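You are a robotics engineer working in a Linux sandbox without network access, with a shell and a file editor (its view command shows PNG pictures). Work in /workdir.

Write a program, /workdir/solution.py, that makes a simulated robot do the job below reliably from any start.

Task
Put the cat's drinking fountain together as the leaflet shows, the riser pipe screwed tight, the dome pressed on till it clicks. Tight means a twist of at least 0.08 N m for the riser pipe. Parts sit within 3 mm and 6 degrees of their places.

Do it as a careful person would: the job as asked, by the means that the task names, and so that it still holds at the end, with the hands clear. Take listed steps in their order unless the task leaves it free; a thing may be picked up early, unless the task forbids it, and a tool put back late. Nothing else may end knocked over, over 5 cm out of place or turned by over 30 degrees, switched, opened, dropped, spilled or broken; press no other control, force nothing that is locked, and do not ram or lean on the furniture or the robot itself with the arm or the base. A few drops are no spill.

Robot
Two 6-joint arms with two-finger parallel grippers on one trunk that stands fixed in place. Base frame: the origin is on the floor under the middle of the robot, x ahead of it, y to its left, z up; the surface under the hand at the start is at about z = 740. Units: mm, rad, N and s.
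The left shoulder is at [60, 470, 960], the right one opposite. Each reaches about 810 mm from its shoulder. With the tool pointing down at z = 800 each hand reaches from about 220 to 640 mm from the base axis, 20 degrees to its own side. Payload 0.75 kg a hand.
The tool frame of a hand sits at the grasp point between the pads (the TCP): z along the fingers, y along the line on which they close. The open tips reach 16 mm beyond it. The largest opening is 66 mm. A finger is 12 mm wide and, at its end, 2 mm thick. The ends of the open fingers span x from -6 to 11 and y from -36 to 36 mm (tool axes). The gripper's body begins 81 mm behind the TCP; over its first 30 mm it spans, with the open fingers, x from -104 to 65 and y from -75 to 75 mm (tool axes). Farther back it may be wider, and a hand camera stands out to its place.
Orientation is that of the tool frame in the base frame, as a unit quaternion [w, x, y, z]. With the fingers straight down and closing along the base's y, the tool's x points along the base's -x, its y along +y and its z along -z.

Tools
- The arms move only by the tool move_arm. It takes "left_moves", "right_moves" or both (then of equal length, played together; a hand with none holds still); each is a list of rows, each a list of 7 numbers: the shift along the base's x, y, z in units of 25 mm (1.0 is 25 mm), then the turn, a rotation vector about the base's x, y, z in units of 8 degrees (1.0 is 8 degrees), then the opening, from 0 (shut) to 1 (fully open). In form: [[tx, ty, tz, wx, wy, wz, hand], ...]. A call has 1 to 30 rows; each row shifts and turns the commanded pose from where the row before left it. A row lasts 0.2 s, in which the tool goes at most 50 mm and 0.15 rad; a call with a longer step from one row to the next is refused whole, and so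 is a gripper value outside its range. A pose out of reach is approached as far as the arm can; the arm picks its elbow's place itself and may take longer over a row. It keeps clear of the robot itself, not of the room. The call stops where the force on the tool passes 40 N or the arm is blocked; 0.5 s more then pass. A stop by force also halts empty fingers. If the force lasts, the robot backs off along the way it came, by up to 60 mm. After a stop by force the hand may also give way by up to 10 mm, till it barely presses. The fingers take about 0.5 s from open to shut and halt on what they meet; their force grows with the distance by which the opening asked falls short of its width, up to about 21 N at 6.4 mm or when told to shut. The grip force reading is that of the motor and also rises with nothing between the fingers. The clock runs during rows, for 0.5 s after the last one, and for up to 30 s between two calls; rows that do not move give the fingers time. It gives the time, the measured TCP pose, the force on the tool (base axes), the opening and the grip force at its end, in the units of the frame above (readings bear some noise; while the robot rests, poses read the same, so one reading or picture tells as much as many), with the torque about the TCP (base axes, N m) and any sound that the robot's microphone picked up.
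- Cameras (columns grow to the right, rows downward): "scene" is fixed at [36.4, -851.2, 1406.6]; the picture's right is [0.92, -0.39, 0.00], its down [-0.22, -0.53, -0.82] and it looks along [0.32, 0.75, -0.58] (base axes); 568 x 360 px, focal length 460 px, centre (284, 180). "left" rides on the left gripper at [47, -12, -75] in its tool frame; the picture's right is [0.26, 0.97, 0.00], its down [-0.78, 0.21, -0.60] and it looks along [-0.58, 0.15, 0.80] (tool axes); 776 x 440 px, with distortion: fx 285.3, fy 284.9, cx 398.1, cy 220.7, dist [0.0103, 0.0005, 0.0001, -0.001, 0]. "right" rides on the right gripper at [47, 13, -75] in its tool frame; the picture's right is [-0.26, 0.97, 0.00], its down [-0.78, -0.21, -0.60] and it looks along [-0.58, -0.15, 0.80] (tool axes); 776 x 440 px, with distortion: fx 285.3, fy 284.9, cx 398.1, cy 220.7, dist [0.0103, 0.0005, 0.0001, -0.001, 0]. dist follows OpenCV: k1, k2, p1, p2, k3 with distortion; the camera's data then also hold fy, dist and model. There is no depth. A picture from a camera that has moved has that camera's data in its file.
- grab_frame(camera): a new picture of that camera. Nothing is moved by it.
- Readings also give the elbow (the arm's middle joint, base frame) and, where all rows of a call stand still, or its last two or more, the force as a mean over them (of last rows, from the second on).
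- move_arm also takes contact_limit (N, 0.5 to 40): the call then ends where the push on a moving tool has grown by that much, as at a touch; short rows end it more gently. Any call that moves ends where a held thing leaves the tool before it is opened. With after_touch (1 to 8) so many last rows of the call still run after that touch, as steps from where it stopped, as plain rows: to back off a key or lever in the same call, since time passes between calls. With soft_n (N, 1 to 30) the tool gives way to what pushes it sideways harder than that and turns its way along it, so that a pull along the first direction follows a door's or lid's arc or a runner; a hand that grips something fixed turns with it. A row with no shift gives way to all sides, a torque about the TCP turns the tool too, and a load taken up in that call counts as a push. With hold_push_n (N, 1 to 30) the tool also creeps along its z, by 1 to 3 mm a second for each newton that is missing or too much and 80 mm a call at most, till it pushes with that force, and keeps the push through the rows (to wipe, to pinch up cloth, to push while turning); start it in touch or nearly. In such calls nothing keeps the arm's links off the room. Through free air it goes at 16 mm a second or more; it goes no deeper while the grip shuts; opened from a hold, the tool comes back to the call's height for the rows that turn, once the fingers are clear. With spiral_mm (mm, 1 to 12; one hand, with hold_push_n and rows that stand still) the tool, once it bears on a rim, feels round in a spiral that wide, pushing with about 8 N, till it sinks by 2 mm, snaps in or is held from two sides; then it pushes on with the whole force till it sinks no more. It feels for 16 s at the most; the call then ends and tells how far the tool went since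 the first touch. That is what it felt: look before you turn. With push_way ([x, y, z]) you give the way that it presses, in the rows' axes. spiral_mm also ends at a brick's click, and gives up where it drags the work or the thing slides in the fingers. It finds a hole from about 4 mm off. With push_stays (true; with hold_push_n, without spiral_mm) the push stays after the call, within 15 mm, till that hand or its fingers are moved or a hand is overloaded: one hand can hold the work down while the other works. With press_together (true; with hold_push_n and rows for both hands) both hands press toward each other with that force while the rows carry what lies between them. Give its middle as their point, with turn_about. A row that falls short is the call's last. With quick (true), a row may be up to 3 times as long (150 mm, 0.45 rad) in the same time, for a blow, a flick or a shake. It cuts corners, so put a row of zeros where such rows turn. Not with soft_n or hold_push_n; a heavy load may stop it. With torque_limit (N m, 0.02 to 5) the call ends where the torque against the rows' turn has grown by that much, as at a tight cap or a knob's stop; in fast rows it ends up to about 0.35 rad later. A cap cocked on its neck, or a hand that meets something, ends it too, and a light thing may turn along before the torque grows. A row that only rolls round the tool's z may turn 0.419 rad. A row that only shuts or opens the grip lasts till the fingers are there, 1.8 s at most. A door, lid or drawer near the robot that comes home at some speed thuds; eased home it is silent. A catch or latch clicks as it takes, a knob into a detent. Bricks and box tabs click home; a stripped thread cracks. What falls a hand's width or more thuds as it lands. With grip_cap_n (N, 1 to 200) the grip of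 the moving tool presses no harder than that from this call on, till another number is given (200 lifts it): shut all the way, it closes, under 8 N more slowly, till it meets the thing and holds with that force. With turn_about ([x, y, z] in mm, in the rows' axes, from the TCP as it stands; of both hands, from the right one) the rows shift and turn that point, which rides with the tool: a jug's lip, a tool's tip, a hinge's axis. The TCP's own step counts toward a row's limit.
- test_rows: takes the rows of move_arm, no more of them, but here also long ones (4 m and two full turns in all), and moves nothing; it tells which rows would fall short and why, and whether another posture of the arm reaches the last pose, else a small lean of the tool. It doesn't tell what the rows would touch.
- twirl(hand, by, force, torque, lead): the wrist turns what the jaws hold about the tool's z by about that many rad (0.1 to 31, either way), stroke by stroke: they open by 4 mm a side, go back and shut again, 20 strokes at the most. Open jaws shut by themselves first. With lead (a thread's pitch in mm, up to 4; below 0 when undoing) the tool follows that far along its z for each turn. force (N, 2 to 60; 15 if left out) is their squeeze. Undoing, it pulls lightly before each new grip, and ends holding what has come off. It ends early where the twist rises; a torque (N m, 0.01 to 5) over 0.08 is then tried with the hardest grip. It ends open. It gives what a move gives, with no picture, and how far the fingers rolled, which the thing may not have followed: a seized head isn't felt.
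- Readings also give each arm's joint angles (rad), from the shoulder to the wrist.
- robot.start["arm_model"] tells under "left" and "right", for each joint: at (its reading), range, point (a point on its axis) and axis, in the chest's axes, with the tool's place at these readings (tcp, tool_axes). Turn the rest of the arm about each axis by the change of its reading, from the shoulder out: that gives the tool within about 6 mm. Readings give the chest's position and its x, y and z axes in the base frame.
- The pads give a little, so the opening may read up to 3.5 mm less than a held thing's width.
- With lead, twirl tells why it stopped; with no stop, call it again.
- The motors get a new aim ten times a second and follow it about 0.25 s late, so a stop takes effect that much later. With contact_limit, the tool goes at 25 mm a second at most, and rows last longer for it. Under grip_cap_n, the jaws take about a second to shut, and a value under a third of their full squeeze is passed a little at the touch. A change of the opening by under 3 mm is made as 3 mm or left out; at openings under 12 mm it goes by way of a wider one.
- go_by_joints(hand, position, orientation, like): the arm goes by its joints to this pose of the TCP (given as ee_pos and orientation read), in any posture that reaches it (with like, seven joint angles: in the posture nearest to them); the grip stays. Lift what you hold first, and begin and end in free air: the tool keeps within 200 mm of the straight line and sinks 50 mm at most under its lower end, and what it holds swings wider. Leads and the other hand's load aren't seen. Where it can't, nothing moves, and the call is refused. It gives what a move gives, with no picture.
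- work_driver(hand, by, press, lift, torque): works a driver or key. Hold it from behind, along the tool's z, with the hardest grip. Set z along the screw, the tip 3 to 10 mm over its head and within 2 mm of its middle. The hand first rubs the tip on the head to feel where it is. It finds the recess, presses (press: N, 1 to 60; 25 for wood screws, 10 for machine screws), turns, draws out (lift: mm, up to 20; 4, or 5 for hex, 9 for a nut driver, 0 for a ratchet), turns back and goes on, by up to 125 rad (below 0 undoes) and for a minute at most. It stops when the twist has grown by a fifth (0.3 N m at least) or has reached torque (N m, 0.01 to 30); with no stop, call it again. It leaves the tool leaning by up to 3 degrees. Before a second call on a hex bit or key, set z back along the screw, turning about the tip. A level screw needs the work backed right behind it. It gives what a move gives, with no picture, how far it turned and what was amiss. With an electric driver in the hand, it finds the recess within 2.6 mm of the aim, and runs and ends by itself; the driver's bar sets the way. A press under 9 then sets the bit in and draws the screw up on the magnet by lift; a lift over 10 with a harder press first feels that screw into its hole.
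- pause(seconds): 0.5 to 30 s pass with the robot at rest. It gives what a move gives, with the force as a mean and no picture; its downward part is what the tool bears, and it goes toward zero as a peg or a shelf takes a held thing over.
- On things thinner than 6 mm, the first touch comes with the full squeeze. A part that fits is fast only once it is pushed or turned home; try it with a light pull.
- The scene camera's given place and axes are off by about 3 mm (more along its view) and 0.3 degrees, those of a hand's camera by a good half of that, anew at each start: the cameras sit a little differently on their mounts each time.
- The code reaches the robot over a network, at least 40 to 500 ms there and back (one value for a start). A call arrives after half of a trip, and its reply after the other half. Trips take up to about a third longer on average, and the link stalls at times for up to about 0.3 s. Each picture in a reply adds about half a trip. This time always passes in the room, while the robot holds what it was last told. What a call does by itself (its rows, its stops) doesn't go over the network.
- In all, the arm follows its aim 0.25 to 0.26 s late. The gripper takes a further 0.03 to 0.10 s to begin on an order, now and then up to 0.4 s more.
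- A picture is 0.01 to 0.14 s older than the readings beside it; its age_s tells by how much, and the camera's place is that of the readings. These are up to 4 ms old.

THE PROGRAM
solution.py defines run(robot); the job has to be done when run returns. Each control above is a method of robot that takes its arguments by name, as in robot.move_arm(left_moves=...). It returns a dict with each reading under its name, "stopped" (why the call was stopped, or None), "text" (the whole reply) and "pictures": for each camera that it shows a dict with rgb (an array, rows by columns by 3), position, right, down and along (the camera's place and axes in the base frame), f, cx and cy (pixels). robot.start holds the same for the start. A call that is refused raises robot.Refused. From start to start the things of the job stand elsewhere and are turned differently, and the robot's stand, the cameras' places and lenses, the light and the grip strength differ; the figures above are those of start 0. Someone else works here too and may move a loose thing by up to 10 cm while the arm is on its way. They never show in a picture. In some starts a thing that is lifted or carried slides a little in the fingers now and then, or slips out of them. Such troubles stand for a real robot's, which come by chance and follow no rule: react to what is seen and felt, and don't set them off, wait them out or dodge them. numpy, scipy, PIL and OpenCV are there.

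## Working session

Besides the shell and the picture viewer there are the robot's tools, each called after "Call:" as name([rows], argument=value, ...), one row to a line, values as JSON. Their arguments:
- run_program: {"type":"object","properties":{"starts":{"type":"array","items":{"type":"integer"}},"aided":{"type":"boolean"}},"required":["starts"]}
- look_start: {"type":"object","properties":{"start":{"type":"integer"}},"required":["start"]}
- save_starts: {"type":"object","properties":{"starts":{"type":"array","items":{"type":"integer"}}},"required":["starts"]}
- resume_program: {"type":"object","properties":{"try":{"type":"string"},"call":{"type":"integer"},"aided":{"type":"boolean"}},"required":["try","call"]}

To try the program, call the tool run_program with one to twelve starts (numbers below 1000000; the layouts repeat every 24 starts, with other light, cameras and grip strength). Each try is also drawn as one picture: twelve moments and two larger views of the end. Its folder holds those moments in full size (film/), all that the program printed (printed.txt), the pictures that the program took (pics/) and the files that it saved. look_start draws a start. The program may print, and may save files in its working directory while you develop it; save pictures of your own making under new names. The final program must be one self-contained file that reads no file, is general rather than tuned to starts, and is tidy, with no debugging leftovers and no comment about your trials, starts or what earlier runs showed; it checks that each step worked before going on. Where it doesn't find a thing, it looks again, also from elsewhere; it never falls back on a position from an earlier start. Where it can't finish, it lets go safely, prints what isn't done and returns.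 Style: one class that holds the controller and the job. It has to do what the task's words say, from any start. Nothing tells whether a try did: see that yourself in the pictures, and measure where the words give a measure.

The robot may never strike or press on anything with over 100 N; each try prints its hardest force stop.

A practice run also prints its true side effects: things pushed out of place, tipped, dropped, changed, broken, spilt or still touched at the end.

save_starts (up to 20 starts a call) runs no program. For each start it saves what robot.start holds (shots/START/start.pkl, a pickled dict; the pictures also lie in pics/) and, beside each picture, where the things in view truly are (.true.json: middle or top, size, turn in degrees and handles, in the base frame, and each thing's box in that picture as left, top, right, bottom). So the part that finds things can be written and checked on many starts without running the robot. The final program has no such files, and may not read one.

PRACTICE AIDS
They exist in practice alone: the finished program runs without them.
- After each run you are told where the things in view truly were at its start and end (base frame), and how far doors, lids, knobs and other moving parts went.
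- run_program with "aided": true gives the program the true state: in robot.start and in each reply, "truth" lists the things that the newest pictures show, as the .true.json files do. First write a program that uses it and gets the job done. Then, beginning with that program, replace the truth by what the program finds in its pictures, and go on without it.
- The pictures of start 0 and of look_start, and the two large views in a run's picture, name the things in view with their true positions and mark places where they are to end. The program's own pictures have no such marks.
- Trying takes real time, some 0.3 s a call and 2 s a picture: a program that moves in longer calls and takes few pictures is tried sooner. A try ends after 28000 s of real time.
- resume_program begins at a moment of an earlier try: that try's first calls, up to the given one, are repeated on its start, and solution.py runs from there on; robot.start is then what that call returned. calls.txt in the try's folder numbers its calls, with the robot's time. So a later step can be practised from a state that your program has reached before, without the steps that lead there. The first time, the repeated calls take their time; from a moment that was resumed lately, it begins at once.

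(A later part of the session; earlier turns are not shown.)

```bash
cd /workdir; OMP_NUM_THREADS=1 python build.py; tail -130 solution.py | head -140; cat build.py
```

```text
                    self.put_back(hand, self.held_by(hand))
                self.grip(hand, FULL_OPENING)
                self.park(hand)
            except (InterruptedError, self.robot.Refused) as trouble:
                print(trouble)

    def run(self):
        try:
            self.work()
        except Exception as trouble:
            print(trouble)
        self.clear_hands()
        undone = [name for name in ORDER if name not in self.done]
        print('Not done: ' + ', '.join(undone) if undone else 'The fountain is put together.')


def run(robot):
    Fountain(robot).run()

RESUME=None; STOP=None; VERBOSE=False; EXP=None

# ------------------------------------------------------------------------------------ development only
import pickle, time, traceback, os
np.set_printoptions(precision=1, suppress=True, linewidth=200)
NAMES={'fountain basin':'basin','water pump':'pump','foam block':'foam','filter deck':'deck','carbon filter':'filter','drinking dish':'dish','spacer':'spacer','cascade saucer':'saucer','riser pipe':'pipe','bubbler dome':'dome'}
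def tw(t): return np.r_[t[:3], np.degrees(t[3:])]
def overlay(f, view, sc=1):
    im=cv2.resize(view.rgb.astype(np.uint8),None,fx=sc,fy=sc,interpolation=cv2.INTER_CUBIC); view.pose=f.camera(view.hand)
    for n in f.things:
        if not f.known(n): continue
        s,T=f.things[n].shape,f.where(n)
        P,_,m,w,_=find_edges(view,s,T,f.screens([n]),2.5); uv=project(view,transform(inverse(view.pose)@T,P))
        for u,mm,ww in zip(uv,m,w): cv2.circle(im,tuple(np.round(((u+.5)*sc-.5)*8).astype(int)),7,(0,255,0) if ww>.2 and np.linalg.norm(u-mm)<1.2 else (255,0,0),-1,cv2.LINE_AA,3)
    return im
class Tap:
    def __init__(s, robot, n=0): s.r=robot; s.start=robot.start; s.n=n; s.log=[]; s.Refused=robot.Refused; s.truth=None; s.before=None
    def __getattr__(s, name):
        def call(**k):
            if s.before: s.before()
            r=getattr(s.r,name)(**k); s.n+=1
            e=dict(r); e['pictures']={c:{a:b for a,b in p.items() if a!='rgb'} for c,p in r.get('pictures',{}).items()}
            s.log.append((s.n,name,k,e))
            if name=='grab_frame' and 'truth' in r: s.truth=r['truth']
            extra=[l for l in r.get('text','').split('\n') if l and not l.startswith(('stops so far','left_','right_','left joints','right joints','chest','clock','truth'))]
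            if name!='grab_frame' and (extra or r.get('stopped')): print(f'   [{s.n}] {name}',r.get('stopped'),extra)
            return r
        return call
class Dev(Fountain):
    pending=None; last=None; quiet=False
    def flush(s):
        if s.pending:
            n,v=s.pending; s.pending=None; os.makedirs('ov',exist_ok=True); im=overlay(s,v)
            cv2.putText(im,str(n),(5,430),0,.7,(255,255,0),2); cv2.imwrite(f'ov/{n:03d}.jpg',im[...,::-1],[1,92])
    def take_view(s,hand,picture=None):
        v=super().take_view(hand,picture); s.pending=s.robot.n,v; os.makedirs('st',exist_ok=True); s.dump(f'st/{s.robot.n:03d}.pkl'); return v
    def dump(s,fn):
        d={k:v for k,v in s.__dict__.items() if k not in('robot','pending','last','reply','quiet')}
        d['things']={n:Record(**{k:v for k,v in t.__dict__.items() if k not in('shape','task')}) for n,t in s.things.items()}
        pickle.dump(d,open(fn,'wb'))
    def match(s,*a,**k): s.last=super().match(*a,**k); return s.last
    def match_things(s,view,names,starts=None,shapes=None):
        r=super().match_things(view,names,starts,shapes); r.names=list(names)
        if VERBOSE and starts is None: print('        try',[(n,c.count,round(float(c.share),2)) for n,c in zip(names,r.scores)],round(r.surprise))
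        elif VERBOSE and r.scores[0].share>.5: print('        cand',names,r.poses[0][:2,3],r.scores[0].count,round(float(r.scores[0].share),2),round(r.surprise),round(s.shown(view,names[0])[1],2))
        return r
    def absorb(s,view,r,*a):
        if not s.quiet: print(f'   [{s.robot.n}] {view.hand} saw',' '.join(f'{n}:{c.count}/{c.share:.2f}' for n,c in zip(getattr(r,'names',['f','f']),r.scores)),'S',round(r.surprise),'cam',tw(difference(r.camera,view.pose)))
        super().absorb(view,r,*a)
    def sight(s,hand,name):
        ok=super().sight(hand,name)
        if not ok: print(f'   [{s.robot.n}] NOT SEEN',name)
        return ok
    def drive(s,hand,path,*a,**k):
        ok=super().drive(hand,path,*a,**k); arm=s.arms[hand]
        if not s.quiet: print(f'   [{s.robot.n}] {hand} at',s.tool(hand)[:3,3],'miss',tw(difference(forward(hand,arm.q),forward(hand,path[-1]))),'gap',arm.gap,'F',s.reply[hand+'_contact_force'],'t',s.reply['clock'],'' if ok else 'STOPPED'); return ok
    def grip(s,hand,opening,*a,**k):
        super().grip(hand,opening,*a,**k); print(f'   [{s.robot.n}] {hand} grip',opening,'gap',s.arms[hand].gap,s.reply[hand+'_grip_force'])
    def offset_from_seat(s,name):
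        m=super().offset_from_seat(name)
        if not s.quiet: print(f'      {name} off seat',tw(m))
        return m
    def plan_grip(s,name):
        w=super().plan_grip(name); print('   plan',name,w.hand,'cost',round(w.cost),'lean',round(np.pi-tilt_of(w.grip),2),'seat',w.seat[:3,3],round(yaw_of(w.seat),2),'room',round(s.room(s.where(name)@w.grip,w.opening,[name]),1),round(s.room(s.where(s.things[name].task.on)@w.seat@w.grip,s.things[name].task.width+6,[name]),1)); return w
    def tuck(s,hand,name,gate,attempt): print('    tuck',name,gate.height,attempt); return super().tuck(hand,name,gate,attempt)
    def press(s,hand,name): s.checkpoint('press'); return super().press(hand,name)
    def twist(s,*a):
        q=s.quiet; s.quiet=True; t=super().twist(*a); s.quiet=q; print(f'      [{s.robot.n}] twist',np.round(a[2][-1],2),round(t,3)); return t
    def compare(s):
        for n in ORDER[:len(s.done)+1][-3:]:
            ts=[t for t in s.robot.truth or [] if NAMES.get(t['name'])==n.split()[0]]
            if s.known(n) and ts:
                T=s.where(n); t=min(ts,key=lambda t:np.hypot(*(T[:2,3]-t['centre'][:2])))
                if np.hypot(*(T[:2,3]-t['centre'][:2]))<60: print('      truth',n,t['centre'],t['foot_top_z'],t['yaw'],t['tilt'],'err',T[:3,3]-[*t['centre'][:2],t['foot_top_z'][0]],round((np.degrees(yaw_of(T))-t['yaw']+90)%180-90,1))
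    def checkpoint(s,tag):
        s.flush(); s.compare(); print(f'=== {tag} at call {s.robot.n}, t {s.reply["clock"]}')
        s.dump(f'state_{s.robot.n}.pkl')
    def draw_basin_near(s): s.checkpoint('basin'); super().draw_basin_near()
    def put(s,hand,name):
        s.checkpoint('put '+name)
        if STOP=='put '+name: raise SystemExit
        if EXP: return experiment(s,hand,name)
        return super().put(hand,name)
    def pick(s,name): return s.things[name].parent if s.things[name].parent in HANDS else super().pick(name)
    def work(s):
        try:
            if not RESUME: return super().work()
            if not s.done: s.draw_basin_near(); s.done.append('basin')
            for name in ORDER[len(s.done):]: s.install(name); s.done.append(name)
        except RuntimeError: raise
        except Exception: traceback.print_exc(file=__import__('sys').stdout); raise
    def install(s,name):
        s.checkpoint(name)
        if name==STOP: raise SystemExit
        super().install(name)
def run(robot):
    import sys; real=sys.stdout; sys.stdout=open('log.txt','w',buffering=1)
    if RESUME:
        f=Dev.__new__(Dev); f.__dict__.update(pickle.load(open(RESUME[0],'rb'))); f.robot=Tap(robot,RESUME[1]); f.reply=robot.start; f.clicked=False; f.witness=getattr(f,'witness',None)
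        if f.known('pump') and f.things['pump'].parent and not f.done: f.done=['basin']
        for n,t in f.things.items(): t.shape=SHAPES[n.split()[0]]; t.task=TASKS.get(n.split()[0]); t.higher=getattr(t,'higher',0)
    else: f=Dev(Tap(robot))
    f.robot.before=f.flush
    try: f.run()
    except SystemExit: pass
    except Exception: traceback.print_exc(file=__import__('sys').stdout)
    f.checkpoint('end')
    for a in f.arms.values(): print(a.error*np.r_[[1000]*12,1,1,1,[1000]*3,1,1,1,[1000]*3],(a.lead*1000).T.ravel())
    st=dict(robot.start); st['pictures']={c:{a:b for a,b in p.items() if a!='rgb'} for c,p in st.get('pictures',{}).items()}
    pickle.dump((st,f.robot.log),open('log.pkl','wb'))
    sys.stdout=real; print('done up to',f.done[-1:])
import glob,sys,argparse
a=argparse.ArgumentParser(); a.add_argument('-r',nargs=2); a.add_argument('-s'); a.add_argument('-e'); a.add_argument('-v',action='store_true'); a.add_argument('-f',action='store_true'); a=a.parse_args()
src=''.join(open(f).read() for f in sorted(glob.glob('/workdir/src/*.py')))
if not a.f:
    res=(sorted(glob.glob(f'/workdir/runs/{a.r[0]}*/state_{a.r[1]}.pkl'),key=len)[0],int(a.r[1])) if a.r else None
    src+=f'\nRESUME={res!r}; STOP={a.s!r}; VERBOSE={a.v}; EXP={a.e!r}\n'+open('/workdir/dev.py').read()+(open(a.e).read() if a.e else '')
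compile(src,'s','exec'); open('/workdir/solution.py','w').write(src)
```

```bash
cd /workdir; cat src/k_class.py
```

```text
# -------------------------------------------------------------------------------------------- the job

ORDER = ('basin', 'pump', 'foam 1', 'foam 2', 'pipe', 'deck', 'filter 1', 'filter 2', 'dish', 'spacer', 'saucer', 'dome')
PARTS = ('basin', 'deck', 'dish', 'saucer', 'filter 1', 'filter 2', 'pipe', 'dome', 'foam 1', 'foam 2', 'pump', 'spacer')
TRAYS = {'tray 1': 'deck', 'tray 2': 'dish'}
FOUND_AFTER = {'tray 1': ['deck'], 'dish': ['deck'], 'tray 2': ['dish'], 'spacer': ['deck', 'dish', 'saucer'], 'dome': ['saucer']}
THINGS = PARTS + tuple(TRAYS) + ('socket',)
JOINTS, FLEX, MOUNT, DRIFT = slice(0, 6), slice(6, 12), slice(12, 18), slice(18, 24)
ARM_SPREAD = np.r_[.02, .02, .02, .05, .03, .035, 0, .0015, .0025, .01, .01, 0, 1.5, 1.5, 1.8, .003, .003, .003,
                   .5, .5, .5, .0015, .0015, .0015]
PICTURE_SPREAD = np.r_[.1, .1, .15, .0007, .0007, .0007]
SLIP_SPREAD = np.r_[.4, .25, .4, .007, .025, .007]
OUTLINE_SPREAD = np.r_[.12, .12, .25, .003, .003, .001]
MASSES = {'pump': .07, 'deck': .13, 'dish': .19}
FIRST_WEIGHT, FAR_WEIGHT = .03, .1     # what a first sighting, and a later one from afar, count for
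SAFE_HEIGHT = 925.
PITCH, TIGHT, BEARING = 1.5, .08, 2.5
PAD = np.array([3.8, 0, 10.])


def pocket(height, length, width):
    """A close fit round a part's foot, met at that height above the seat."""
    size = np.array([length, width])
    return Record(height=height, past=max(height - 2.5, 2.2), corner=size / 2, tilt=np.minimum(5.5 / size, .2),
                  inset=min(size.min() / 5.5, 4.2), dip=3.8, back=6, play=0)


def peg(height, radius):
    """A close fit in a part's bore."""
    return Record(height=height, past=height - 2.5, corner=np.full(2, .7 * radius), tilt=np.full(2, .085),
                  inset=-1.1, dip=2.5, back=6, play=0)


def wide(height, play=2., depth=2.5, back=6):
    """A fit that is met by sight alone and passed at that depth; a part that catches is drawn back and tried aside by the play."""
    return Record(height=height, past=height - depth, inset=0, back=back, play=play)


def task(on, seats, gates, width, hold, force, yaws=(0, np.pi), leans=(0, .1, .2, .3, .4, .5, .6, -.1, -.2)):
    """How a part goes in: its seats on another part, the fits on its way down, and how it is held; the first lean is the best."""
    return Record(on=on, seats=seats, gates=gates, width=width, hold=hold, force=force, yaws=yaws, leans=leans)


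ROUND = np.arange(24) * np.pi / 12
TASKS = {
    'pump': task('basin', [(0, 0, 6)], [pocket(9, 44, 36)], 36, (0, 0, 22), 200),
    'foam': task('basin', [(34.55, 0, 6), (-34.55, 0, 6)], [pocket(9, 16, 34)], 32.5, (0, 0, 21), 5),
    'pipe': task('pump', [(0, 0, 32.4)], [wide(9, .7, 4, 1)], 16, (0, 0, 72), 200, ROUND, (0,)),
    'deck': task('basin', [(0, 0, 42)], [wide(91), peg(80, 8.5), wide(20)], 30, (0, 0, 13), 200, ROUND),
    'filter': task('deck', [(55, 0, 4.6), (-55, 0, 4.6)], [pocket(4.2, 45, 90)], 45, (-20, 0, 14), 12,
                   (np.pi / 2, -np.pi / 2), (.26, .35, .45, .55, .18, .1, 0)),
    'dish': task('basin', [(0, 0, 56)], [wide(77), peg(66, 8.5), wide(6)], 29.4, (0, 0, 19), 200, ROUND),
    'spacer': task('dish', [(0, 0, 26)], [wide(51), peg(40, 9)], 27, (0, 0, 13), 15, ROUND),
    'saucer': task('spacer', [(0, 0, 22)], [wide(29), peg(18, 9)], 26.8, (0, 0, 14), 15, ROUND),
    'dome': task('pipe', [(0, 0, 85)], [wide(10)], 39.6, (0, 0, 9), 200, ROUND),
}


class Fountain:
    def __init__(self, robot):
        self.robot = robot
        self.arms = {
            hand: Record(name=hand, slot=24 * k, error=np.zeros(24), q=None, read_bias=np.zeros(6), opening=FULL_OPENING,
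                         calibrated=False,
                         lead=np.c_[np.zeros(6), SLACK], lead_cov=np.array([np.diag([0, (.2 * s) ** 2]) for s in SLACK]))
            for k, hand in enumerate(HANDS)}
        self.things = {name: Record(name=name, slot=48 + 6 * k, shape=SHAPES[name.split()[0]], task=TASKS.get(name.split()[0]),
                                    parent=None, offset=None, clarity=0., seat=None, home=None, higher=0.)
                       for k, name in enumerate(THINGS)}
        self.covariance = np.diag(np.r_[ARM_SPREAD, ARM_SPREAD, np.zeros(6 * len(THINGS))] ** 2)
        self.done, self.seen, self.clicked, self.witness = [], {}, False, None
        self.take_readings(robot.start)
        for hand, arm in self.arms.items():
            arm.mount = inverse(forward(hand, arm.q)) @ make_view(robot.start['pictures'][hand]).pose
            self.find_aim(hand)

    # ------------------------------------------------------------------------------------------ belief

    def weight(self, hand, q):
        return weight_torque(hand, q, sum(MASSES.get(name, 0) for name, thing in self.things.items() if thing.parent == hand))

    def joint_error(self, hand, q):
        error = self.arms[hand].error
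        return error[JOINTS] + error[FLEX] * (self.weight(hand, q) - USUAL_LOAD)

    def tool(self, hand):
        """Where the tool truly is."""
        arm = self.arms[hand]
        return nudged(forward(hand, arm.q + self.joint_error(hand, arm.q)), arm.error[DRIFT])

    def joints_for(self, hand, T):
        """The joint readings at which the tool truly is at T."""
        q = solve_joints(hand, nudged(T, -self.arms[hand].error[DRIFT]))
        return q - self.joint_error(hand, q - self.arms[hand].error[JOINTS])

    def note_joints(self, hand, q):
        """Takes new joint angles; what was learnt of the error at the old ones fades with the way gone."""
        arm = self.arms[hand]
        if arm.q is not None:
            kept = np.exp(-np.linalg.norm((q - arm.q) * [1, 1, .6, .6, .4, .3]) / .5)
            own = arm.slot + np.arange(24)[DRIFT]
            arm.error[DRIFT] *= kept
            self.covariance[own] *= kept
            self.covariance[:, own] *= kept
            self.covariance[own, own] += (1 - kept ** 2) * ARM_SPREAD[DRIFT] ** 2
        arm.q = q

    def where(self, name):
        if name is None or name in HANDS:
            return self.tool(name) if name else np.eye(4)
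        return self.where(self.things[name].parent) @ self.things[name].offset

    def sensitivity(self, name, point):
        """The twist, at a point, of a tool or thing per change of the belief."""
        rates = np.zeros((6, len(self.covariance)))
        if name in HANDS:
            arm = self.arms[name]
            J = jacobian(name, arm.q + self.joint_error(name, arm.q))
            rates[:, arm.slot:arm.slot + 24] = np.c_[J, J * (self.weight(name, arm.q) - USUAL_LOAD), np.zeros((6, 6)), np.eye(6)]
        elif name:
            thing = self.things[name]
            rates = self.sensitivity(thing.parent, self.where(name)[:3, 3])
            rates[:, thing.slot:thing.slot + 6] = in_axes(self.where(thing.parent))
        return carry_over(point - self.where(name)[:3, 3]) @ rates

    def attach(self, name, parent, T, spread):
        """Believes afresh that a thing is at T, and that it goes along with parent: a hand, a thing or None."""
        thing = self.things[name]
        own = thing.slot + np.arange(6)
        base = self.where(parent)
        axes = in_axes(base)
        thing.parent, thing.offset = parent, inverse(base) @ T
        self.covariance[own] = self.covariance[:, own] = 0
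        self.covariance[np.ix_(own, own)] = axes.T @ np.diag(np.square(spread)) @ axes

    def loosen(self, name, spread):
        """Allows for a thing's having moved; what is held moves about the pads, in the tool's axes."""
        thing = self.things[name]
        own = thing.slot + np.arange(6)
        rates = carry_over(thing.offset[:3, 3] - PAD) if thing.parent in HANDS else in_axes(self.where(thing.parent)).T
        self.covariance[np.ix_(own, own)] += rates @ np.diag(np.square(spread)) @ rates.T

    def forget(self, name):
        thing = self.things[name]
        thing.parent, thing.offset, thing.clarity = None, None, 0.

    def known(self, name):
        thing = self.things[name]
        return thing.offset is not None and (thing.parent not in self.things or self.known(thing.parent))

    def fingers(self, hand):
        return [(FINGERS[side], self.tool(hand) @ pose((0, side * self.arms[hand].gap / 2, 0))) for side in (1, -1)]

    # ------------------------------------------------------------------------------------------ seeing

    def take_view(self, hand, picture=None):
        arm = self.arms[hand]
        view = make_view(picture or self.robot.grab_frame(camera=hand)['pictures'][hand])
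        q = solve_joints(hand, view.pose @ inverse(arm.mount))
        arm.read_bias += .5 * (q - arm.read - arm.read_bias)
        self.note_joints(hand, q)
        view.hand, view.pose = hand, self.camera(hand)
        rows, columns = view.rgb.shape[:2]
        pixels = np.stack(np.meshgrid(np.arange(2, columns, 4), np.arange(2, rows, 4)), -1).reshape(-1, 2)
        far = np.c_[(pixels - view.centre) / view.focal, np.ones(len(pixels))] * 200
        free = in_sight(view, view.pose, far, [(shape, T, 3.) for shape, T in self.fingers(hand)])
        view.free = cv2.resize(np.float32(free).reshape(-1, len(range(2, columns, 4))), (columns, rows))
        return view

    def camera(self, hand):
        arm = self.arms[hand]
        return self.tool(hand) @ nudged(arm.mount, arm.error[MOUNT])

    def camera_sensitivity(self, hand):
        rates = self.sensitivity(hand, self.camera(hand)[:3, 3])
        rates[:, self.arms[hand].slot + np.arange(24)[MOUNT]] = in_axes(self.tool(hand))
        return rates

    def screens(self, but=()):
        """All that may hide something, with the margins to keep from it."""
        return ([(shape, T, 2.5) for hand in HANDS for shape, T in self.fingers(hand)]
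                + [(thing.shape, self.where(name), 1.) for name, thing in self.things.items()
                   if self.known(name) and name not in but and name not in TRAYS])

    def match(self, view, shapes, poses, rates, screens, starts=None, **options):
        """Fits shapes whose poses depend on the belief by these rates; changes nothing."""
        view.pose = self.camera(view.hand)
        rates = np.vstack([self.camera_sensitivity(view.hand)] + rates)
        covariance = rates @ self.covariance @ rates.T + np.diag(np.r_[PICTURE_SPREAD, np.tile(OUTLINE_SPREAD, len(shapes))] ** 2)
        if starts is None:
            starts = []
            for k, (shape, T) in enumerate(zip(shapes, poses), 1):
                relative = np.zeros((6, len(covariance)))
                relative[:, :6], relative[:, 6 * k:6 * k + 6] = -carry_over(T[:3, 3] - view.pose[:3, 3]), np.eye(6)
                spread = np.sqrt(np.diag(relative @ covariance @ relative.T))
                pixel = np.linalg.norm(T[:3, 3] - view.pose[:3, 3]) / view.focal[0]
                span = 3 * spread[:3].max()
                starts.append(align(view, shape, T, span, min(3 * spread[5], np.pi / 2)) if span > 7 * pixel else T)
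        result = fit(view, shapes, poses, starts, covariance, screens, **options)
        result.rates, result.covariance = rates, covariance
        result.sought = [start is not T for start, T in zip(starts, poses)]
        return result

    def match_things(self, view, names, starts=None, shapes=None):
        poses = [self.where(name) for name in names]
        return self.match(view, shapes or [self.things[name].shape for name in names], poses,
                          [self.sensitivity(name, T[:3, 3]) for name, T in zip(names, poses)], self.screens(names), starts)

    def absorb(self, view, result, weight=1.):
        """Corrects the belief by a match."""
        link = self.covariance @ result.rates.T
        gain = weight * link @ np.linalg.inv(np.eye(len(result.matrix)) + weight * result.matrix @ result.covariance)
        change = gain @ result.vector
        self.covariance -= gain @ result.matrix @ link.T
        self.covariance = (self.covariance + self.covariance.T) / 2
        for arm in self.arms.values():
            arm.error += change[arm.slot:arm.slot + 24]
        for thing in self.things.values():
            if thing.offset is not None:
                thing.offset = nudged(thing.offset, change[thing.slot:thing.slot + 6])
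        view.pose = self.camera(view.hand)

    def shown(self, view, name, but=()):
        """How many points of a thing's outline the picture should show, and what share of all they are."""
        T = self.where(name)
        points = outline(view, self.things[name].shape, T, 4.)[0]
        count = in_sight(view, T, points, self.screens([name, *but])).sum()
        return count, count / max(len(points), 1)

    def calibrate_camera(self, view):
        """Tells from the open fingers how the camera sits on its hand."""
        shapes, poses = map(list, zip(*self.fingers(view.hand)))
        rates = [self.sensitivity(view.hand, T[:3, 3]) for T in poses]
        result = self.match(view, shapes, poses, rates, [], poses, reaches=(16, 10, 6, 3.5, 2))
        if min(score.share for score in result.scores) > .75 and result.surprise < 40:
            self.absorb(view, result)
            return True
        return False

    def is_landmark(self, view, name):
        """Whether a thing is seen from near and steep enough to go by; the pipe gives way to a part held on it."""
        ray, held = view.pose[:3, 3] - self.where(name)[:3, 3], self.held_by(view.hand)
        if name == 'pipe' and held and self.things[held].shape.bore:
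            if (np.abs(self.where(held)[:3, 3] - self.where(name)[:3, 3]) < (10, 10, 80)).all():
                return False
        return np.linalg.norm(ray) < min(520, 2.2 * ray[2])

    def observe(self, view, wanted=None, weight=1.):
        """Corrects the belief by the things that the picture shows as expected; tells which these are."""
        names = [name for name in PARTS if self.known(name) and self.shown(view, name)[0] >= 16
                 and (name == wanted or self.is_landmark(view, name))]
        while names:
            result = self.match_things(view, names)
            shares = [score.share * (score.count >= 12) - (.5 + .16 * sought if name == 'basin' else .7)
                      for name, score, sought in zip(names, result.scores, result.sought)]
            if min(shares) >= 0:
                self.absorb(view, result, weight)
                self.seen = {name: score.share for name, score in zip(names, result.scores)}
                return names
            del names[int(np.argmin(shares))]
        self.seen = {}
        return names

    def ground(self, name, x, y):
        """The height of what a loose thing stands on, and the doubt about it."""
        if name == 'basin' or name in TRAYS:
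            return TABLE, .1
        if name in TRAYS.values():
            return TABLE + 4, .3
        trays = [transform(inverse(self.where(tray)), (x, y, TABLE)) for tray in TRAYS if self.known(tray)]
        if any((np.abs(point) < SHAPES['tray'].high).all() for point in trays):
            return TABLE + 4, .3
        return (TABLE, .3) if len(trays) == 2 else (TABLE + 2, 2)

    def detect(self, view, name):
        """Seeks a thing that stands anywhere in the picture; an earlier sighting that was clearer stands."""
        if not all(map(self.known, FOUND_AFTER.get(name, ()))):
            return
        thing = self.things[name]
        shape = Record(**{**vars(thing.shape), 'curves': thing.shape.plain})
        earlier, thing.offset = (thing.offset, self.covariance.copy()), None
        if name in TRAYS:
            places, span = [self.where(TRAYS[name])[:2, 3]], 100
        else:
            places, span = blobs(view, shape, self.screens(), 3), shape.mark[4]
        rates = self.camera_sensitivity(view.hand)[2]
        best, zoom = None, .045 * (np.sqrt(rates @ self.covariance @ rates) * shape.radius > 300)
        for x, y in places:
            start = align(view, shape, upright(x, y, self.ground(name, x, y)[0]), span, np.pi / 2, zoom)
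            height, doubt = self.ground(name, *start[:2, 3])
            T = drawn_in(view, start, (height - start[2, 3]) / (view.pose[2, 3] - start[2, 3]))
            spread = [30, 30, doubt, .002, .002, .3]
            self.attach(name, None, T, spread)
            result = self.match_things(view, [name], [start], [shape])
            score, visible = result.scores[0], self.shown(view, name, self.done)[1]
            clarity = (score.share - .6) * np.sqrt(score.count)
            enough = visible > .45 and score.share > 1 - .45 * visible if name in TRAYS else visible > .6 and score.share > .7
            if enough and score.count >= 16 and result.surprise < 30 and clarity > thing.clarity:
                thing.clarity, best = clarity, (T, spread, result)
        thing.offset, self.covariance = earlier
        if best:
            self.attach(name, None, *best[:2])
            self.absorb(view, best[2], FIRST_WEIGHT)

    def sight(self, hand, name):
        """Takes a picture and tells whether it shows a thing, allowing for its having shifted a little."""
        view = self.take_view(hand)
        if name in self.observe(view, name):
            return True
        if not self.known(name) or self.shown(view, name)[0] < 16:
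            return False
        before, trials = self.covariance, []
        for size, least in ((0, .38 if name == 'basin' else .48), (3, .6), (10, .66)):
            tipping = .01 * size * (self.things[name].parent is not None)
            self.covariance = before.copy()
            self.loosen(name, size * SLIP_SPREAD if self.things[name].parent in HANDS
                        else [size, size, 50 * tipping, tipping, tipping, .02 * size])
            result = self.match_things(view, [name])
            trials.append((result.scores[0].share * (result.scores[0].count >= 12) - least, self.covariance, result))
        merit, covariance, result = max(trials, key=lambda trial: trial[0])
        self.covariance = covariance if merit >= 0 else before
        if merit >= 0:
            self.absorb(view, result)
            self.seen[name] = result.scores[0].share
        return merit >= 0
```

```bash
cd /workdir; cat src/p_job.py src/q_parts.py src/z_run.py
```

```text
    # ----------------------------------------------------------------------------------------- finding

    def search(self, view, wanted):
        """Seeks the wanted things in a picture; a sighting stays in doubt till a second picture bears it out."""
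        arm = self.arms[view.hand]
        if arm.gap > 60 and not arm.calibrated:
            arm.calibrated = self.calibrate_camera(view)
        for name in self.observe(view, weight=FAR_WEIGHT):
            self.things[name].clarity = np.inf
        doubtful = [name for name in wanted if self.things[name].clarity < np.inf]
        for name in doubtful:
            if self.known(name) and name in PARTS and self.shown(view, name)[1] > .8 and self.is_landmark(view, name):
                self.forget(name)
        for name in sorted(doubtful, key=self.known):
            self.detect(view, name)

    def survey(self, wanted, thorough=False):
        """Looks over the table, from more and more places, till the wanted things are found."""
        first = [(300, 270, 1000, .26, -.25, FULL_OPENING), (370, 270, 1000, .26, 0, 0), (490, 270, 990, .26, 0, 0),
                 (380, 90, 980, .6, -.15, FULL_OPENING)]
        more = [(240, 270, 1000, .26, 0, 0), (530, 270, 1000, .26, .17, 0), (330, 430, 980, 0, -.25, FULL_OPENING),
                (450, 400, 930, 0, -.1, FULL_OPENING), (430, 180, 930, .4, -.1, FULL_OPENING), (260, 60, 960, 1, -.2, FULL_OPENING)]
        for places in (first, more):
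            for hand in HANDS:
                for x, y, z, yaw, lean, opening in places:
                    if all(map(self.known, wanted)) and not (thorough and places is first):
                        return True
                    self.arms[hand].opening = opening
                    self.travel(hand, within_reach(hand, pointing_down((x, y * SIDE[hand], z), -yaw * SIDE[hand], lean)))
                    self.search(self.take_view(hand), wanted)
        return all(map(self.known, wanted))

    def find(self, name):
        if not self.known(name) and not self.survey([name]):
            raise RuntimeError(f"I can't find the {name}")

    def approach(self, name, plan):
        """Brings a hand over a loose part as plan(name) says, and follows the part if it has been moved."""
        for _ in range(5):
            self.find(name)
            way = plan(name)
            hand, expected = way.hand, self.where(name)
            self.arms[hand].opening = FULL_OPENING
            self.travel(hand, raised(expected @ way.grip, 45))
            self.loosen(name, [1, 1, 0, 0, 0, .01])
            if self.sight(hand, name):
                change = difference(self.where(name), expected)
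                if np.linalg.norm(change[:2]) < 12 and (abs(change[5]) < .15 or self.things[name].shape.is_round):
                    return way
            else:
                self.travel(hand, within_reach(hand, pose((0, 0, 170)) @ expected @ way.grip))
                self.forget(name)
                self.search(self.take_view(hand), [name])
        raise RuntimeError(f"I can't get a good look at the {name}")

    def take_hold(self, name, way, width, force):
        """Goes down onto a part and shuts the fingers; tells whether it is between them."""
        hand = way.hand
        self.arms[hand].opening = way.opening
        self.move(hand, raised(self.where(name) @ way.grip, 14), step=15)
        self.loosen(name, [.5, .5, 0, 0, 0, .005])
        if not (self.sight(hand, name) and self.settle(hand, self.where(name) @ way.grip)):
            return False
        self.grip(hand, 0, force)
        return -5 < self.arms[hand].gap - width < 2

    def let_go(self, hand, opening, height=45):
        self.grip(hand, opening)
        self.move(hand, within_reach(hand, raised(self.tool(hand), height), 592), step=12)

    # ------------------------------------------------------------------------------------------- basin

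    def basin_clearance(self, T):
        """How far the basin at T would be from the trays, the loose parts and the robot's base."""
        rim = transform(T, BASIN_RIM)
        gaps = [distance_to(thing.shape, self.where(name), rim) - (0 if name in TRAYS else 10)
                for name, thing in self.things.items()
                if self.known(name) and name != 'basin' and self.where(name)[2, 3] < TABLE + 3]
        return min(gaps + [rim[:, 0].min() - BASE_FRONT])

    def strain(self, T):
        """By how much the arms would be overstretched, or cramped by their base, in fitting the parts to a basin at T."""
        reaches = [np.linalg.norm(T[:3, 3] + (0, 0, 370) - shoulder(hand)) for hand in HANDS]
        filters = [hand for hand in HANDS if SIDE[hand] * self.where('deck')[1, 3] > 0]
        reaches += [min(np.linalg.norm(transform(T, (x, y, 280)) - shoulder(hand)) for y in (90, -90) for hand in filters)
                    for x in (55, -55)]
        return max(max(reaches) - 575, 290 + 15 * abs(T[0, 0]) - T[0, 3])

    def plan_drag(self, name):
        """A spot for the basin, a free way there, and the hold on its wall that gets it farthest along that way."""
        start = self.where(name)
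        spots = [upright(x, y, TABLE, yaw_of(start) + turn)
                 for x, y, turn in product(range(295, 350, 10), range(-50, 61, 10), np.arange(-4, 5) * .2)]
        spots = [(max(self.strain(T), -20) + 15 * abs(difference(T, start)[5]), T) for T in spots]
        spots = [(cost + 1.5 * max(0, 18 - self.basin_clearance(T)), T) for cost, T in sorted(spots, key=lambda s: s[0])[:250]]
        routes = []
        for cost, spot in sorted(spots, key=lambda s: s[0])[:6]:
            for share, aside in product((.6, .9), (0, 20, -20, 40, -40)):
                via = nudged(start, share * difference(spot, start) + [0, aside, 0, 0, 0, 0])
                path = between(start, via, 20) + between(via, spot, 20)
                routes.append((cost + .1 * abs(aside) + 2 * max(0, 12 - min(map(self.basin_clearance, path[1:]))), path))
        path, holds = min(routes, key=lambda r: r[0])[1], []
        pull = path[-1][:2, 3] - start[:2, 3]
        pull /= np.linalg.norm(pull) + 1e-9
        for hand, wall, along, sense, lean in product(HANDS, range(4), (0, 20, -20, 40, -40), (0, np.pi), np.arange(0, .7, .1)):
            grip = upright(0, 0, 0, wall * np.pi / 2) @ pointing_down((along, 98.7 if wall % 2 else 73.7, 54), sense, lean) @ pose(-PAD)
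            if self.reaches(hand, start @ grip, .05) and self.reaches(hand, raised(start @ grip, 45), .02):
                way = list(takewhile(lambda T: self.reaches(hand, T @ grip, .03), path))
                lever = (start @ grip)[:2, 3] - start[:2, 3]
                if way:
                    cost = (abs(lever[0] * pull[1] - lever[1] * pull[0]) + 15 * (lever @ pull < 0) + 60 * lean
                            + .5 * np.linalg.norm(way[-1][:2, 3] - path[-1][:2, 3]) + 40 * (len(way) < min(3, len(path))))
                    holds.append((cost, Record(hand=hand, grip=grip, opening=36, path=way)))
        if not holds:
            raise RuntimeError("I can't reach the basin")
        return min(holds, key=lambda h: h[0])[1]

    def drag(self, way):
        """Slides the held basin along a way, pulling as hard as its friction takes."""
        hand, path = way.hand, way.path
        held = inverse(self.where('basin')) @ self.tool(hand)
        for pull in (6., 8.):
            poses = [self.tool(hand)] + [T @ held for T in path]
            poses = poses[:1] + [T for A, B in zip(poses, poses[1:]) for T in between(A, B, 10)]
            steps = np.diff([T[:3, 3] for T in poses], axis=0) * [1, 1, 0]
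            pushes = pull * steps / (np.linalg.norm(steps, axis=1)[:, None] + 1e-9)
            if not self.drive(hand, [self.joints_for(hand, T) for T in poses[1:]], free=False, push=pushes):
                break
            path = path[-1:]
            if np.linalg.norm(difference(self.tool(hand), poses[-1])[:2]) < 7:
                break
        T = self.tool(hand) @ inverse(held)
        self.attach('basin', None, upright(*T[:2, 3], TABLE, yaw_of(T)), [10, 10, .1, .002, .002, .15])

    def draw_basin_near(self):
        """Slides the basin to where both hands can work in it from above."""
        for tolerance in (0, 5, 8, 12, 15, 15):
            if self.strain(self.where('basin')) < tolerance:
                return
            way = self.approach('basin', self.plan_drag)
            hand = way.hand
            if self.take_hold('basin', way, 2.5, 200):
                self.drag(way)
            self.let_go(hand, 30)
            self.arms[hand].opening = FULL_OPENING
            self.travel(hand, within_reach(hand, pointing_down((*self.where('basin')[:2, 3], 900), -SIDE[hand], -.2)))
            if not self.sight(hand, 'basin'):
                self.forget('basin')
                if not self.survey(['basin']):
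                    break
        raise RuntimeError("I can't draw the basin near")

    # ------------------------------------------------------------------------------------------- parts

    def plan_grip(self, name):
        """The easiest hand, hold and seat for a part that leave the fingers room at both ends."""
        thing = self.things[name]
        task, start, base = thing.task, self.where(name), self.where(thing.task.on)
        taken = [self.things[other].seat[:3, 3] for other in self.done if self.things[other].task is task]
        seats = [upright(*place, turn) for place in task.seats if not any(np.allclose(place, other) for other in taken)
                 for turn in (ROUND[::2] if thing.shape.is_round else (0, np.pi))]
        ways = []
        for hand, yaw, lean in product(HANDS, task.yaws, task.leans):
            grip = upright(0, 0, thing.higher, yaw) @ pointing_down(task.hold, 0, lean) @ pose(-PAD)
            if self.reaches(hand, start @ grip, .03) and self.reaches(hand, raised(start @ grip, 25), .01):
                q = self.joints_for(hand, start @ grip)
                for seat in seats:
                    if all(self.reaches(hand, raised(base @ seat @ grip, h), .03) for h in (0, task.gates[0].height + 20)):
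                        r = self.joints_for(hand, base @ seat @ grip)
                        cost = (60 * abs(lean - task.leans[0]) + 20 * (lean < task.leans[0])
                                + sum(3 * abs(joints[5]) + 10 * abs(joints[3]) + 10 / joints[2] for joints in (q, r)))
                        ways.append(Record(cost=cost, hand=hand, grip=grip, seat=seat))
        best = None
        for way in sorted(ways, key=lambda way: way.cost):
            if best and way.cost > best.cost:
                break
            room = self.room(start @ way.grip, task.width + 8, [name])
            way.opening = task.width + np.clip(2 * room, 8, 16)
            way.cost += 8 * max(0, 5 - min(room, self.room(base @ way.seat @ way.grip, task.width + 6, [name])))
            if not best or way.cost < best.cost:
                best = way
        if not best:
            raise InterruptedError(f"I can't reach the {name}")
        return best

    def look_ahead(self, name):
        """Sights the work with the empty hand, if the other hand saw it last or the part will hide the pipe."""
        way = self.plan_grip(name)
        if way.hand != self.witness:
            self.loosen('basin', [5, 5, 0, 0, 0, .02])
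        elif name not in TRAYS.values():
            return
        self.things[name].seat, self.arms[way.hand].opening = way.seat, FULL_OPENING
        T = self.seat(name, self.things[name].task.gates[0].height + 10) @ way.grip
        for height in (903, 940, 970):
            self.travel(way.hand, within_reach(way.hand, raised(T, height - T[2, 3])))
            if self.sight(way.hand, 'pipe' if 'pipe' in self.done else 'basin'):
                return
        self.forget('basin')
        self.find('basin')
        self.draw_basin_near()

    def pick(self, name):
        """Takes a part up and sees how it lies in the fingers; gives the hand, or None if that failed."""
        thing = self.things[name]
        self.find(name)
        self.look_ahead(name)
        self.witness = None
        way = self.approach(name, self.plan_grip)
        hand, thing.seat = way.hand, way.seat
        if not self.take_hold(name, way, thing.task.width, thing.task.force):
            if self.arms[hand].gap > thing.task.width:
                thing.higher = 2.5 - thing.higher
            self.let_go(hand, way.opening)
            return None
        held = inverse(self.tool(hand)) @ self.where(name)
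        held[1, 3] = 0
        if name == 'pipe' and not self.known('socket'):
            self.attach('socket', None, self.where(name), np.zeros(6))
        thing.home = self.where(name) if thing.parent is None else thing.home
        self.attach(name, hand, self.tool(hand) @ held, [1, 1, 1, .015, .015, .015])
        self.move(hand, within_reach(hand, raised(self.tool(hand), 25), 592), step=8, free=False)
        self.move(hand, within_reach(hand, raised(self.tool(hand), 30)), step=15)
        self.sight(hand, name)
        return hand

    def seat(self, name, height=0.):
        """Where a part belongs, or so far above it; what goes over the pipe follows the pipe."""
        thing = self.things[name]
        T = raised(self.where(thing.task.on) @ thing.seat, height)
        if thing.shape.bore:
            pipe = self.where('pipe')
            T[:2, 3] = transform(pipe, (0, 0, min(T[2, 3] - pipe[2, 3], 95)))[:2]
        return T

    def offset_from_seat(self, name):
        T = self.where(name)
        height = T[2, 3] - self.seat(name)[2, 3]
        return difference(T, self.seat(name, height)) + [0, 0, height, 0, 0, 0]

    def holding(self, name, height, aside=(0, 0)):
        """The tool's pose that has a held part so far above its seat."""
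        return pose((*aside, 0)) @ self.seat(name, height) @ inverse(self.things[name].offset)

    def line_up(self, hand, name, height, aside):
        """Holds a part over its seat, by sight."""
        for _ in range(4):
            self.move(hand, self.holding(name, height, aside), step=6)
            self.loosen(name, .6 * SLIP_SPREAD)
            self.sight(hand, name)
            miss = self.offset_from_seat(name)
            if np.linalg.norm(miss[:2] - aside) < 1.5 and np.linalg.norm(miss[3:]) < .015:
                break

    def tipped(self, name, gate, side, height, inset=0., share=1.):
        """The tool's pose that has a held part's corner on that side lowest, so far above its place and inward of it."""
        corner = np.r_[side * gate.corner, 0]
        turn = share * np.r_[(side * gate.tilt)[::-1] * [-1, 1], 0]
        T = self.seat(name, height) @ pose(corner - inset * np.r_[side, 0], rot(turn)) @ pose(-corner)
        return T @ inverse(self.things[name].offset)

    def tuck(self, hand, name, gate, attempt):
        """Dips one corner of a held part into a close fit, slides it up to the side and rights it."""
        def ease(side):
            T = self.tipped(name, gate, side, gate.height, gate.inset)
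            return (min(self.room(T, self.arms[hand].gap, [name]), 3) + 10 * self.reaches(hand, T, .03)
                    + self.joints_for(hand, T)[2] + .03 * (seat[:2, 3] @ seat[:2, :2] @ side))

        seat = self.things[name].seat
        side = sorted(map(np.array, product((1, -1), repeat=2)), key=ease)[-1 - attempt % 2]
        push = 1.4 * np.sign(gate.inset) * self.seat(name)[:3, :2] @ side
        low = gate.height - gate.dip
        self.settle(hand, self.tipped(name, gate, side, gate.height + 6, gate.inset))
        self.watch(hand, name)
        self.move(hand, self.tipped(name, gate, side, low, gate.inset), step=3, free=False)
        self.move(hand, self.tipped(name, gate, side, low), step=2, free=False, push=push)
        self.move(hand, self.tipped(name, gate, side, low - .5, 0, 0), step=5, free=False, push=push)

    def watch(self, hand, name):
        """Sees how a held part lies now, and where the basin stands."""
        self.loosen(name, SLIP_SPREAD)
        self.loosen('basin', [.3, .3, 0, 0, 0, .003])
        return self.sight(hand, name)

    def lower_past(self, hand, name, gate):
        """Gets a held part past a height at which it may catch."""
        for attempt, way in enumerate([(0, 0), (0, 0), (1, 0), (-1, 0), (0, 1), (0, -1)]):
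            aside = gate.play * self.seat(name)[:2, :2] @ way
            if gate.inset:
                self.tuck(hand, name, gate, attempt)
            else:
                self.line_up(hand, name, gate.height + (gate.back - 1 if attempt else 5), aside)
            self.move(hand, self.holding(name, max(gate.height - 8, -3), aside), step=3, free=False)
            self.watch(hand, name)
            miss = self.offset_from_seat(name)
            if miss[2] + max(0, np.linalg.norm(miss[:2]) - 3) < gate.past:
                return True
            self.move(hand, raised(self.tool(hand), gate.back), step=3, free=False)
        return False

    def put(self, hand, name):
        """Carries a held part over and lowers it onto its seat."""
        gates = self.things[name].task.gates
        self.travel(hand, self.holding(name, gates[0].height + 20))
        self.watch(hand, name)
        if name not in TRAYS.values() and not set(self.seen) & set(self.done):
            return False
        if not all(self.lower_past(hand, name, gate) for gate in gates):
            return False
        if name != 'pipe':
            self.move(hand, self.holding(name, -3), step=4, free=False)
        return True

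    def twist(self, hand, pads, rolls, load=0.):
        """Rolls the hand about its pads on to these angles, bearing down; gives the mean of the twist read at each."""
        readings = []
        for roll in rolls:
            goal = raised(pads, -roll * PITCH / 6.28 - .6 * load) @ upright(0, 0, 0, roll) @ pose(-PAD)
            self.move(hand, goal, step=20, free=False, push=(0, 0, -load))
            readings.append(-self.tool(hand)[:3, 2] @ self.reply[hand + '_wrist_torque'])
        return np.mean(readings)

    def wind_back(self, hand):
        """Brings the open fingers round the pipe with the wrist turned back; gives the pose at which the pads are to grip."""
        self.grip(hand, 40)
        for _ in range(3):
            pads = pointing_down(transform(self.where('pipe'), TASKS['pipe'].hold))
            pads = pads @ upright(0, 0, 0, -2.4 - self.joints_for(hand, pads @ pose((0, 0, -PAD[2])))[5])
            self.move(hand, pads @ upright(0, 0, 0, -.4) @ pose(-PAD))
            self.loosen('pipe', [.3, .3, 1, .01, .01, 0])
            if not self.sight(hand, 'pipe'):
                return None
            miss = transform(self.where('pipe'), TASKS['pipe'].hold) - transform(self.tool(hand), PAD)
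            if (np.abs(miss) < (2, 2, 3)).all():
                break
        return pads

    def screw(self, hand):
        """Turns the pipe till two strokes have found it tight, in a grip that slips before the thread would strip."""
        pipe = self.where('pipe')
        if self.held_by(hand):
            self.twist(hand, self.holding('pipe', 3) @ pose(PAD), [1, 2], BEARING)
        self.attach('pipe', 'pump', pipe, [1, 1, 1, .02, .02, .02])
        steps, friction, force, tight = .1 * np.arange(1, 6), [], 16, 0
        for _ in range(10):
            pads = self.wind_back(hand)
            if pads is None:
                return False
            friction.append(self.twist(hand, pads, steps[::2] - .5))
            self.grip(hand, 0, force)
            axis = transform(self.where('basin'), (0, 0, 120))[:2]
            pads[:3, 3] = *(axis + np.clip(pads[:2, 3] - axis, -1, 1)), transform(self.tool(hand), PAD)[2]
            for roll in takewhile(lambda _: self.arms[hand].gap > 13, np.arange(1, 5) * 1.15):
                if self.twist(hand, pads, [roll], BEARING) > np.mean(friction) + .07:
                    twist = self.twist(hand, pads, roll + steps, BEARING) - np.mean(friction)
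                    tight += twist > TIGHT + .025
                    if twist > TIGHT:
                        force += 2
                        break
            if tight == 2:
                return True
        return False

    def press(self, hand, name):
        """Presses on the dome with the shut fingertips, harder and harder, till it clicks."""
        yaw = yaw_of(self.tool(hand)) + np.pi
        touch = pointing_down(transform(self.where(name), (0, 0, 22)), yaw) @ pose((-PAD[0], 0, -TIP))
        self.arms[hand].opening = 0
        self.move(hand, raised(touch, 15), step=8)
        self.move(hand, raised(touch, 4), step=4)
        self.move(hand, touch, step=3, free=False)
        for force in (10, 16, 21, 26, 30, 30):
            if not self.clicked:
                self.take_readings(self.robot.move_arm(**{hand + '_moves': [[0] * 7] * 8}, hold_push_n=force))
        self.move(hand, raised(touch, 50), step=8)

    def release(self, hand, name):
        thing = self.things[name]
        self.attach(name, thing.task.on, self.where(name), [1, 1, 1, .02, .02, .02])
        self.loosen('basin', [.5, .5, 0, 0, 0, .004])
        if thing.shape.bore:
            self.loosen('pipe', [.3, .3, .1, .01, .01, 0])
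        self.let_go(hand, min(thing.task.width + 7, FULL_OPENING))

    def put_back(self, hand, name):
        """Stands a held part where it was taken from."""
        thing = self.things[name]
        self.travel(hand, raised(thing.home @ inverse(thing.offset), 20))
        self.watch(hand, name)
        self.move(hand, raised(thing.home @ inverse(thing.offset), -2), step=4, free=False)
        self.attach(name, None, thing.home, [2, 2, .3, .002, .002, .03])
        self.let_go(hand, min(thing.task.width + 12, FULL_OPENING))

    def seated(self, hand, name):
        """Whether a part that was let go is seen in its place."""
        self.arms[hand].opening = FULL_OPENING
        for rise in (25, 40):
            self.move(hand, within_reach(hand, raised(self.tool(hand), rise)))
            if self.sight(hand, name):
                thing, miss, self.witness = self.things[name], self.offset_from_seat(name), hand
                if (np.linalg.norm(miss[:2]) < 2.8 and -6 < miss[2] < 3 + 2 * (name in ('pump', 'dome'))
                        and np.linalg.norm(miss[3:]) < min(.1, 2 / thing.shape.radius)
                        and (self.seen[name] > .8 or 'foam' not in name)):
                    self.attach(name, thing.parent, raised(self.where(name), -miss[2]), [.7, .7, .2, .01, .01, .01])
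                    return True
                self.loosen(name, [1, 1, 1, .02, .02, .02])
        return False

    def fit_in(self, name):
        """One go at a part, from where it lies to its place; tells whether it is fitted."""
        if name == 'pipe' and self.things[name].parent == 'pump' and np.abs(self.offset_from_seat(name)[:3]).max() < 6:
            hand = self.approach(name, self.plan_grip).hand
        else:
            hand = self.pick(name)
            if not hand:
                return False
            self.clicked = False
            if not self.put(hand, name):
                self.put_back(hand, name)
                return False
        tight = name != 'pipe' or self.screw(hand)
        self.release(hand, name)
        if not self.seated(hand, name):
            return False
        if name == 'dome' and not self.clicked:
            self.press(hand, name)
            return self.seated(hand, name) and self.clicked
        return tight

    def install(self, name):
        for _ in range(4):
            try:
                if self.fit_in(name):
                    return
            except InterruptedError as setback:
                print(setback)
                self.forget(name)
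        raise RuntimeError(f"I can't fit the {name}")


    def work(self):
        self.survey(('basin', 'deck', 'dish', *TRAYS) + PARTS[3:], thorough=True)
        self.find('basin')
        self.find('deck')
        self.draw_basin_near()
        self.done.append('basin')
        for name in ORDER[1:]:
            self.install(name)
            self.done.append(name)

    def clear_hands(self):
        """Sets down what is still held and lifts the open hands away from the work."""
        for hand in HANDS:
            try:
                if self.held_by(hand):
                    self.put_back(hand, self.held_by(hand))
                self.grip(hand, FULL_OPENING)
                self.park(hand)
            except (InterruptedError, self.robot.Refused) as trouble:
                print(trouble)

    def run(self):
        try:
            self.work()
        except Exception as trouble:
            print(trouble)
        self.clear_hands()
        undone = [name for name in ORDER if name not in self.done]
        print('Not done: ' + ', '.join(undone) if undone else 'The fountain is put together.')


def run(robot):
    Fountain(robot).run()
```

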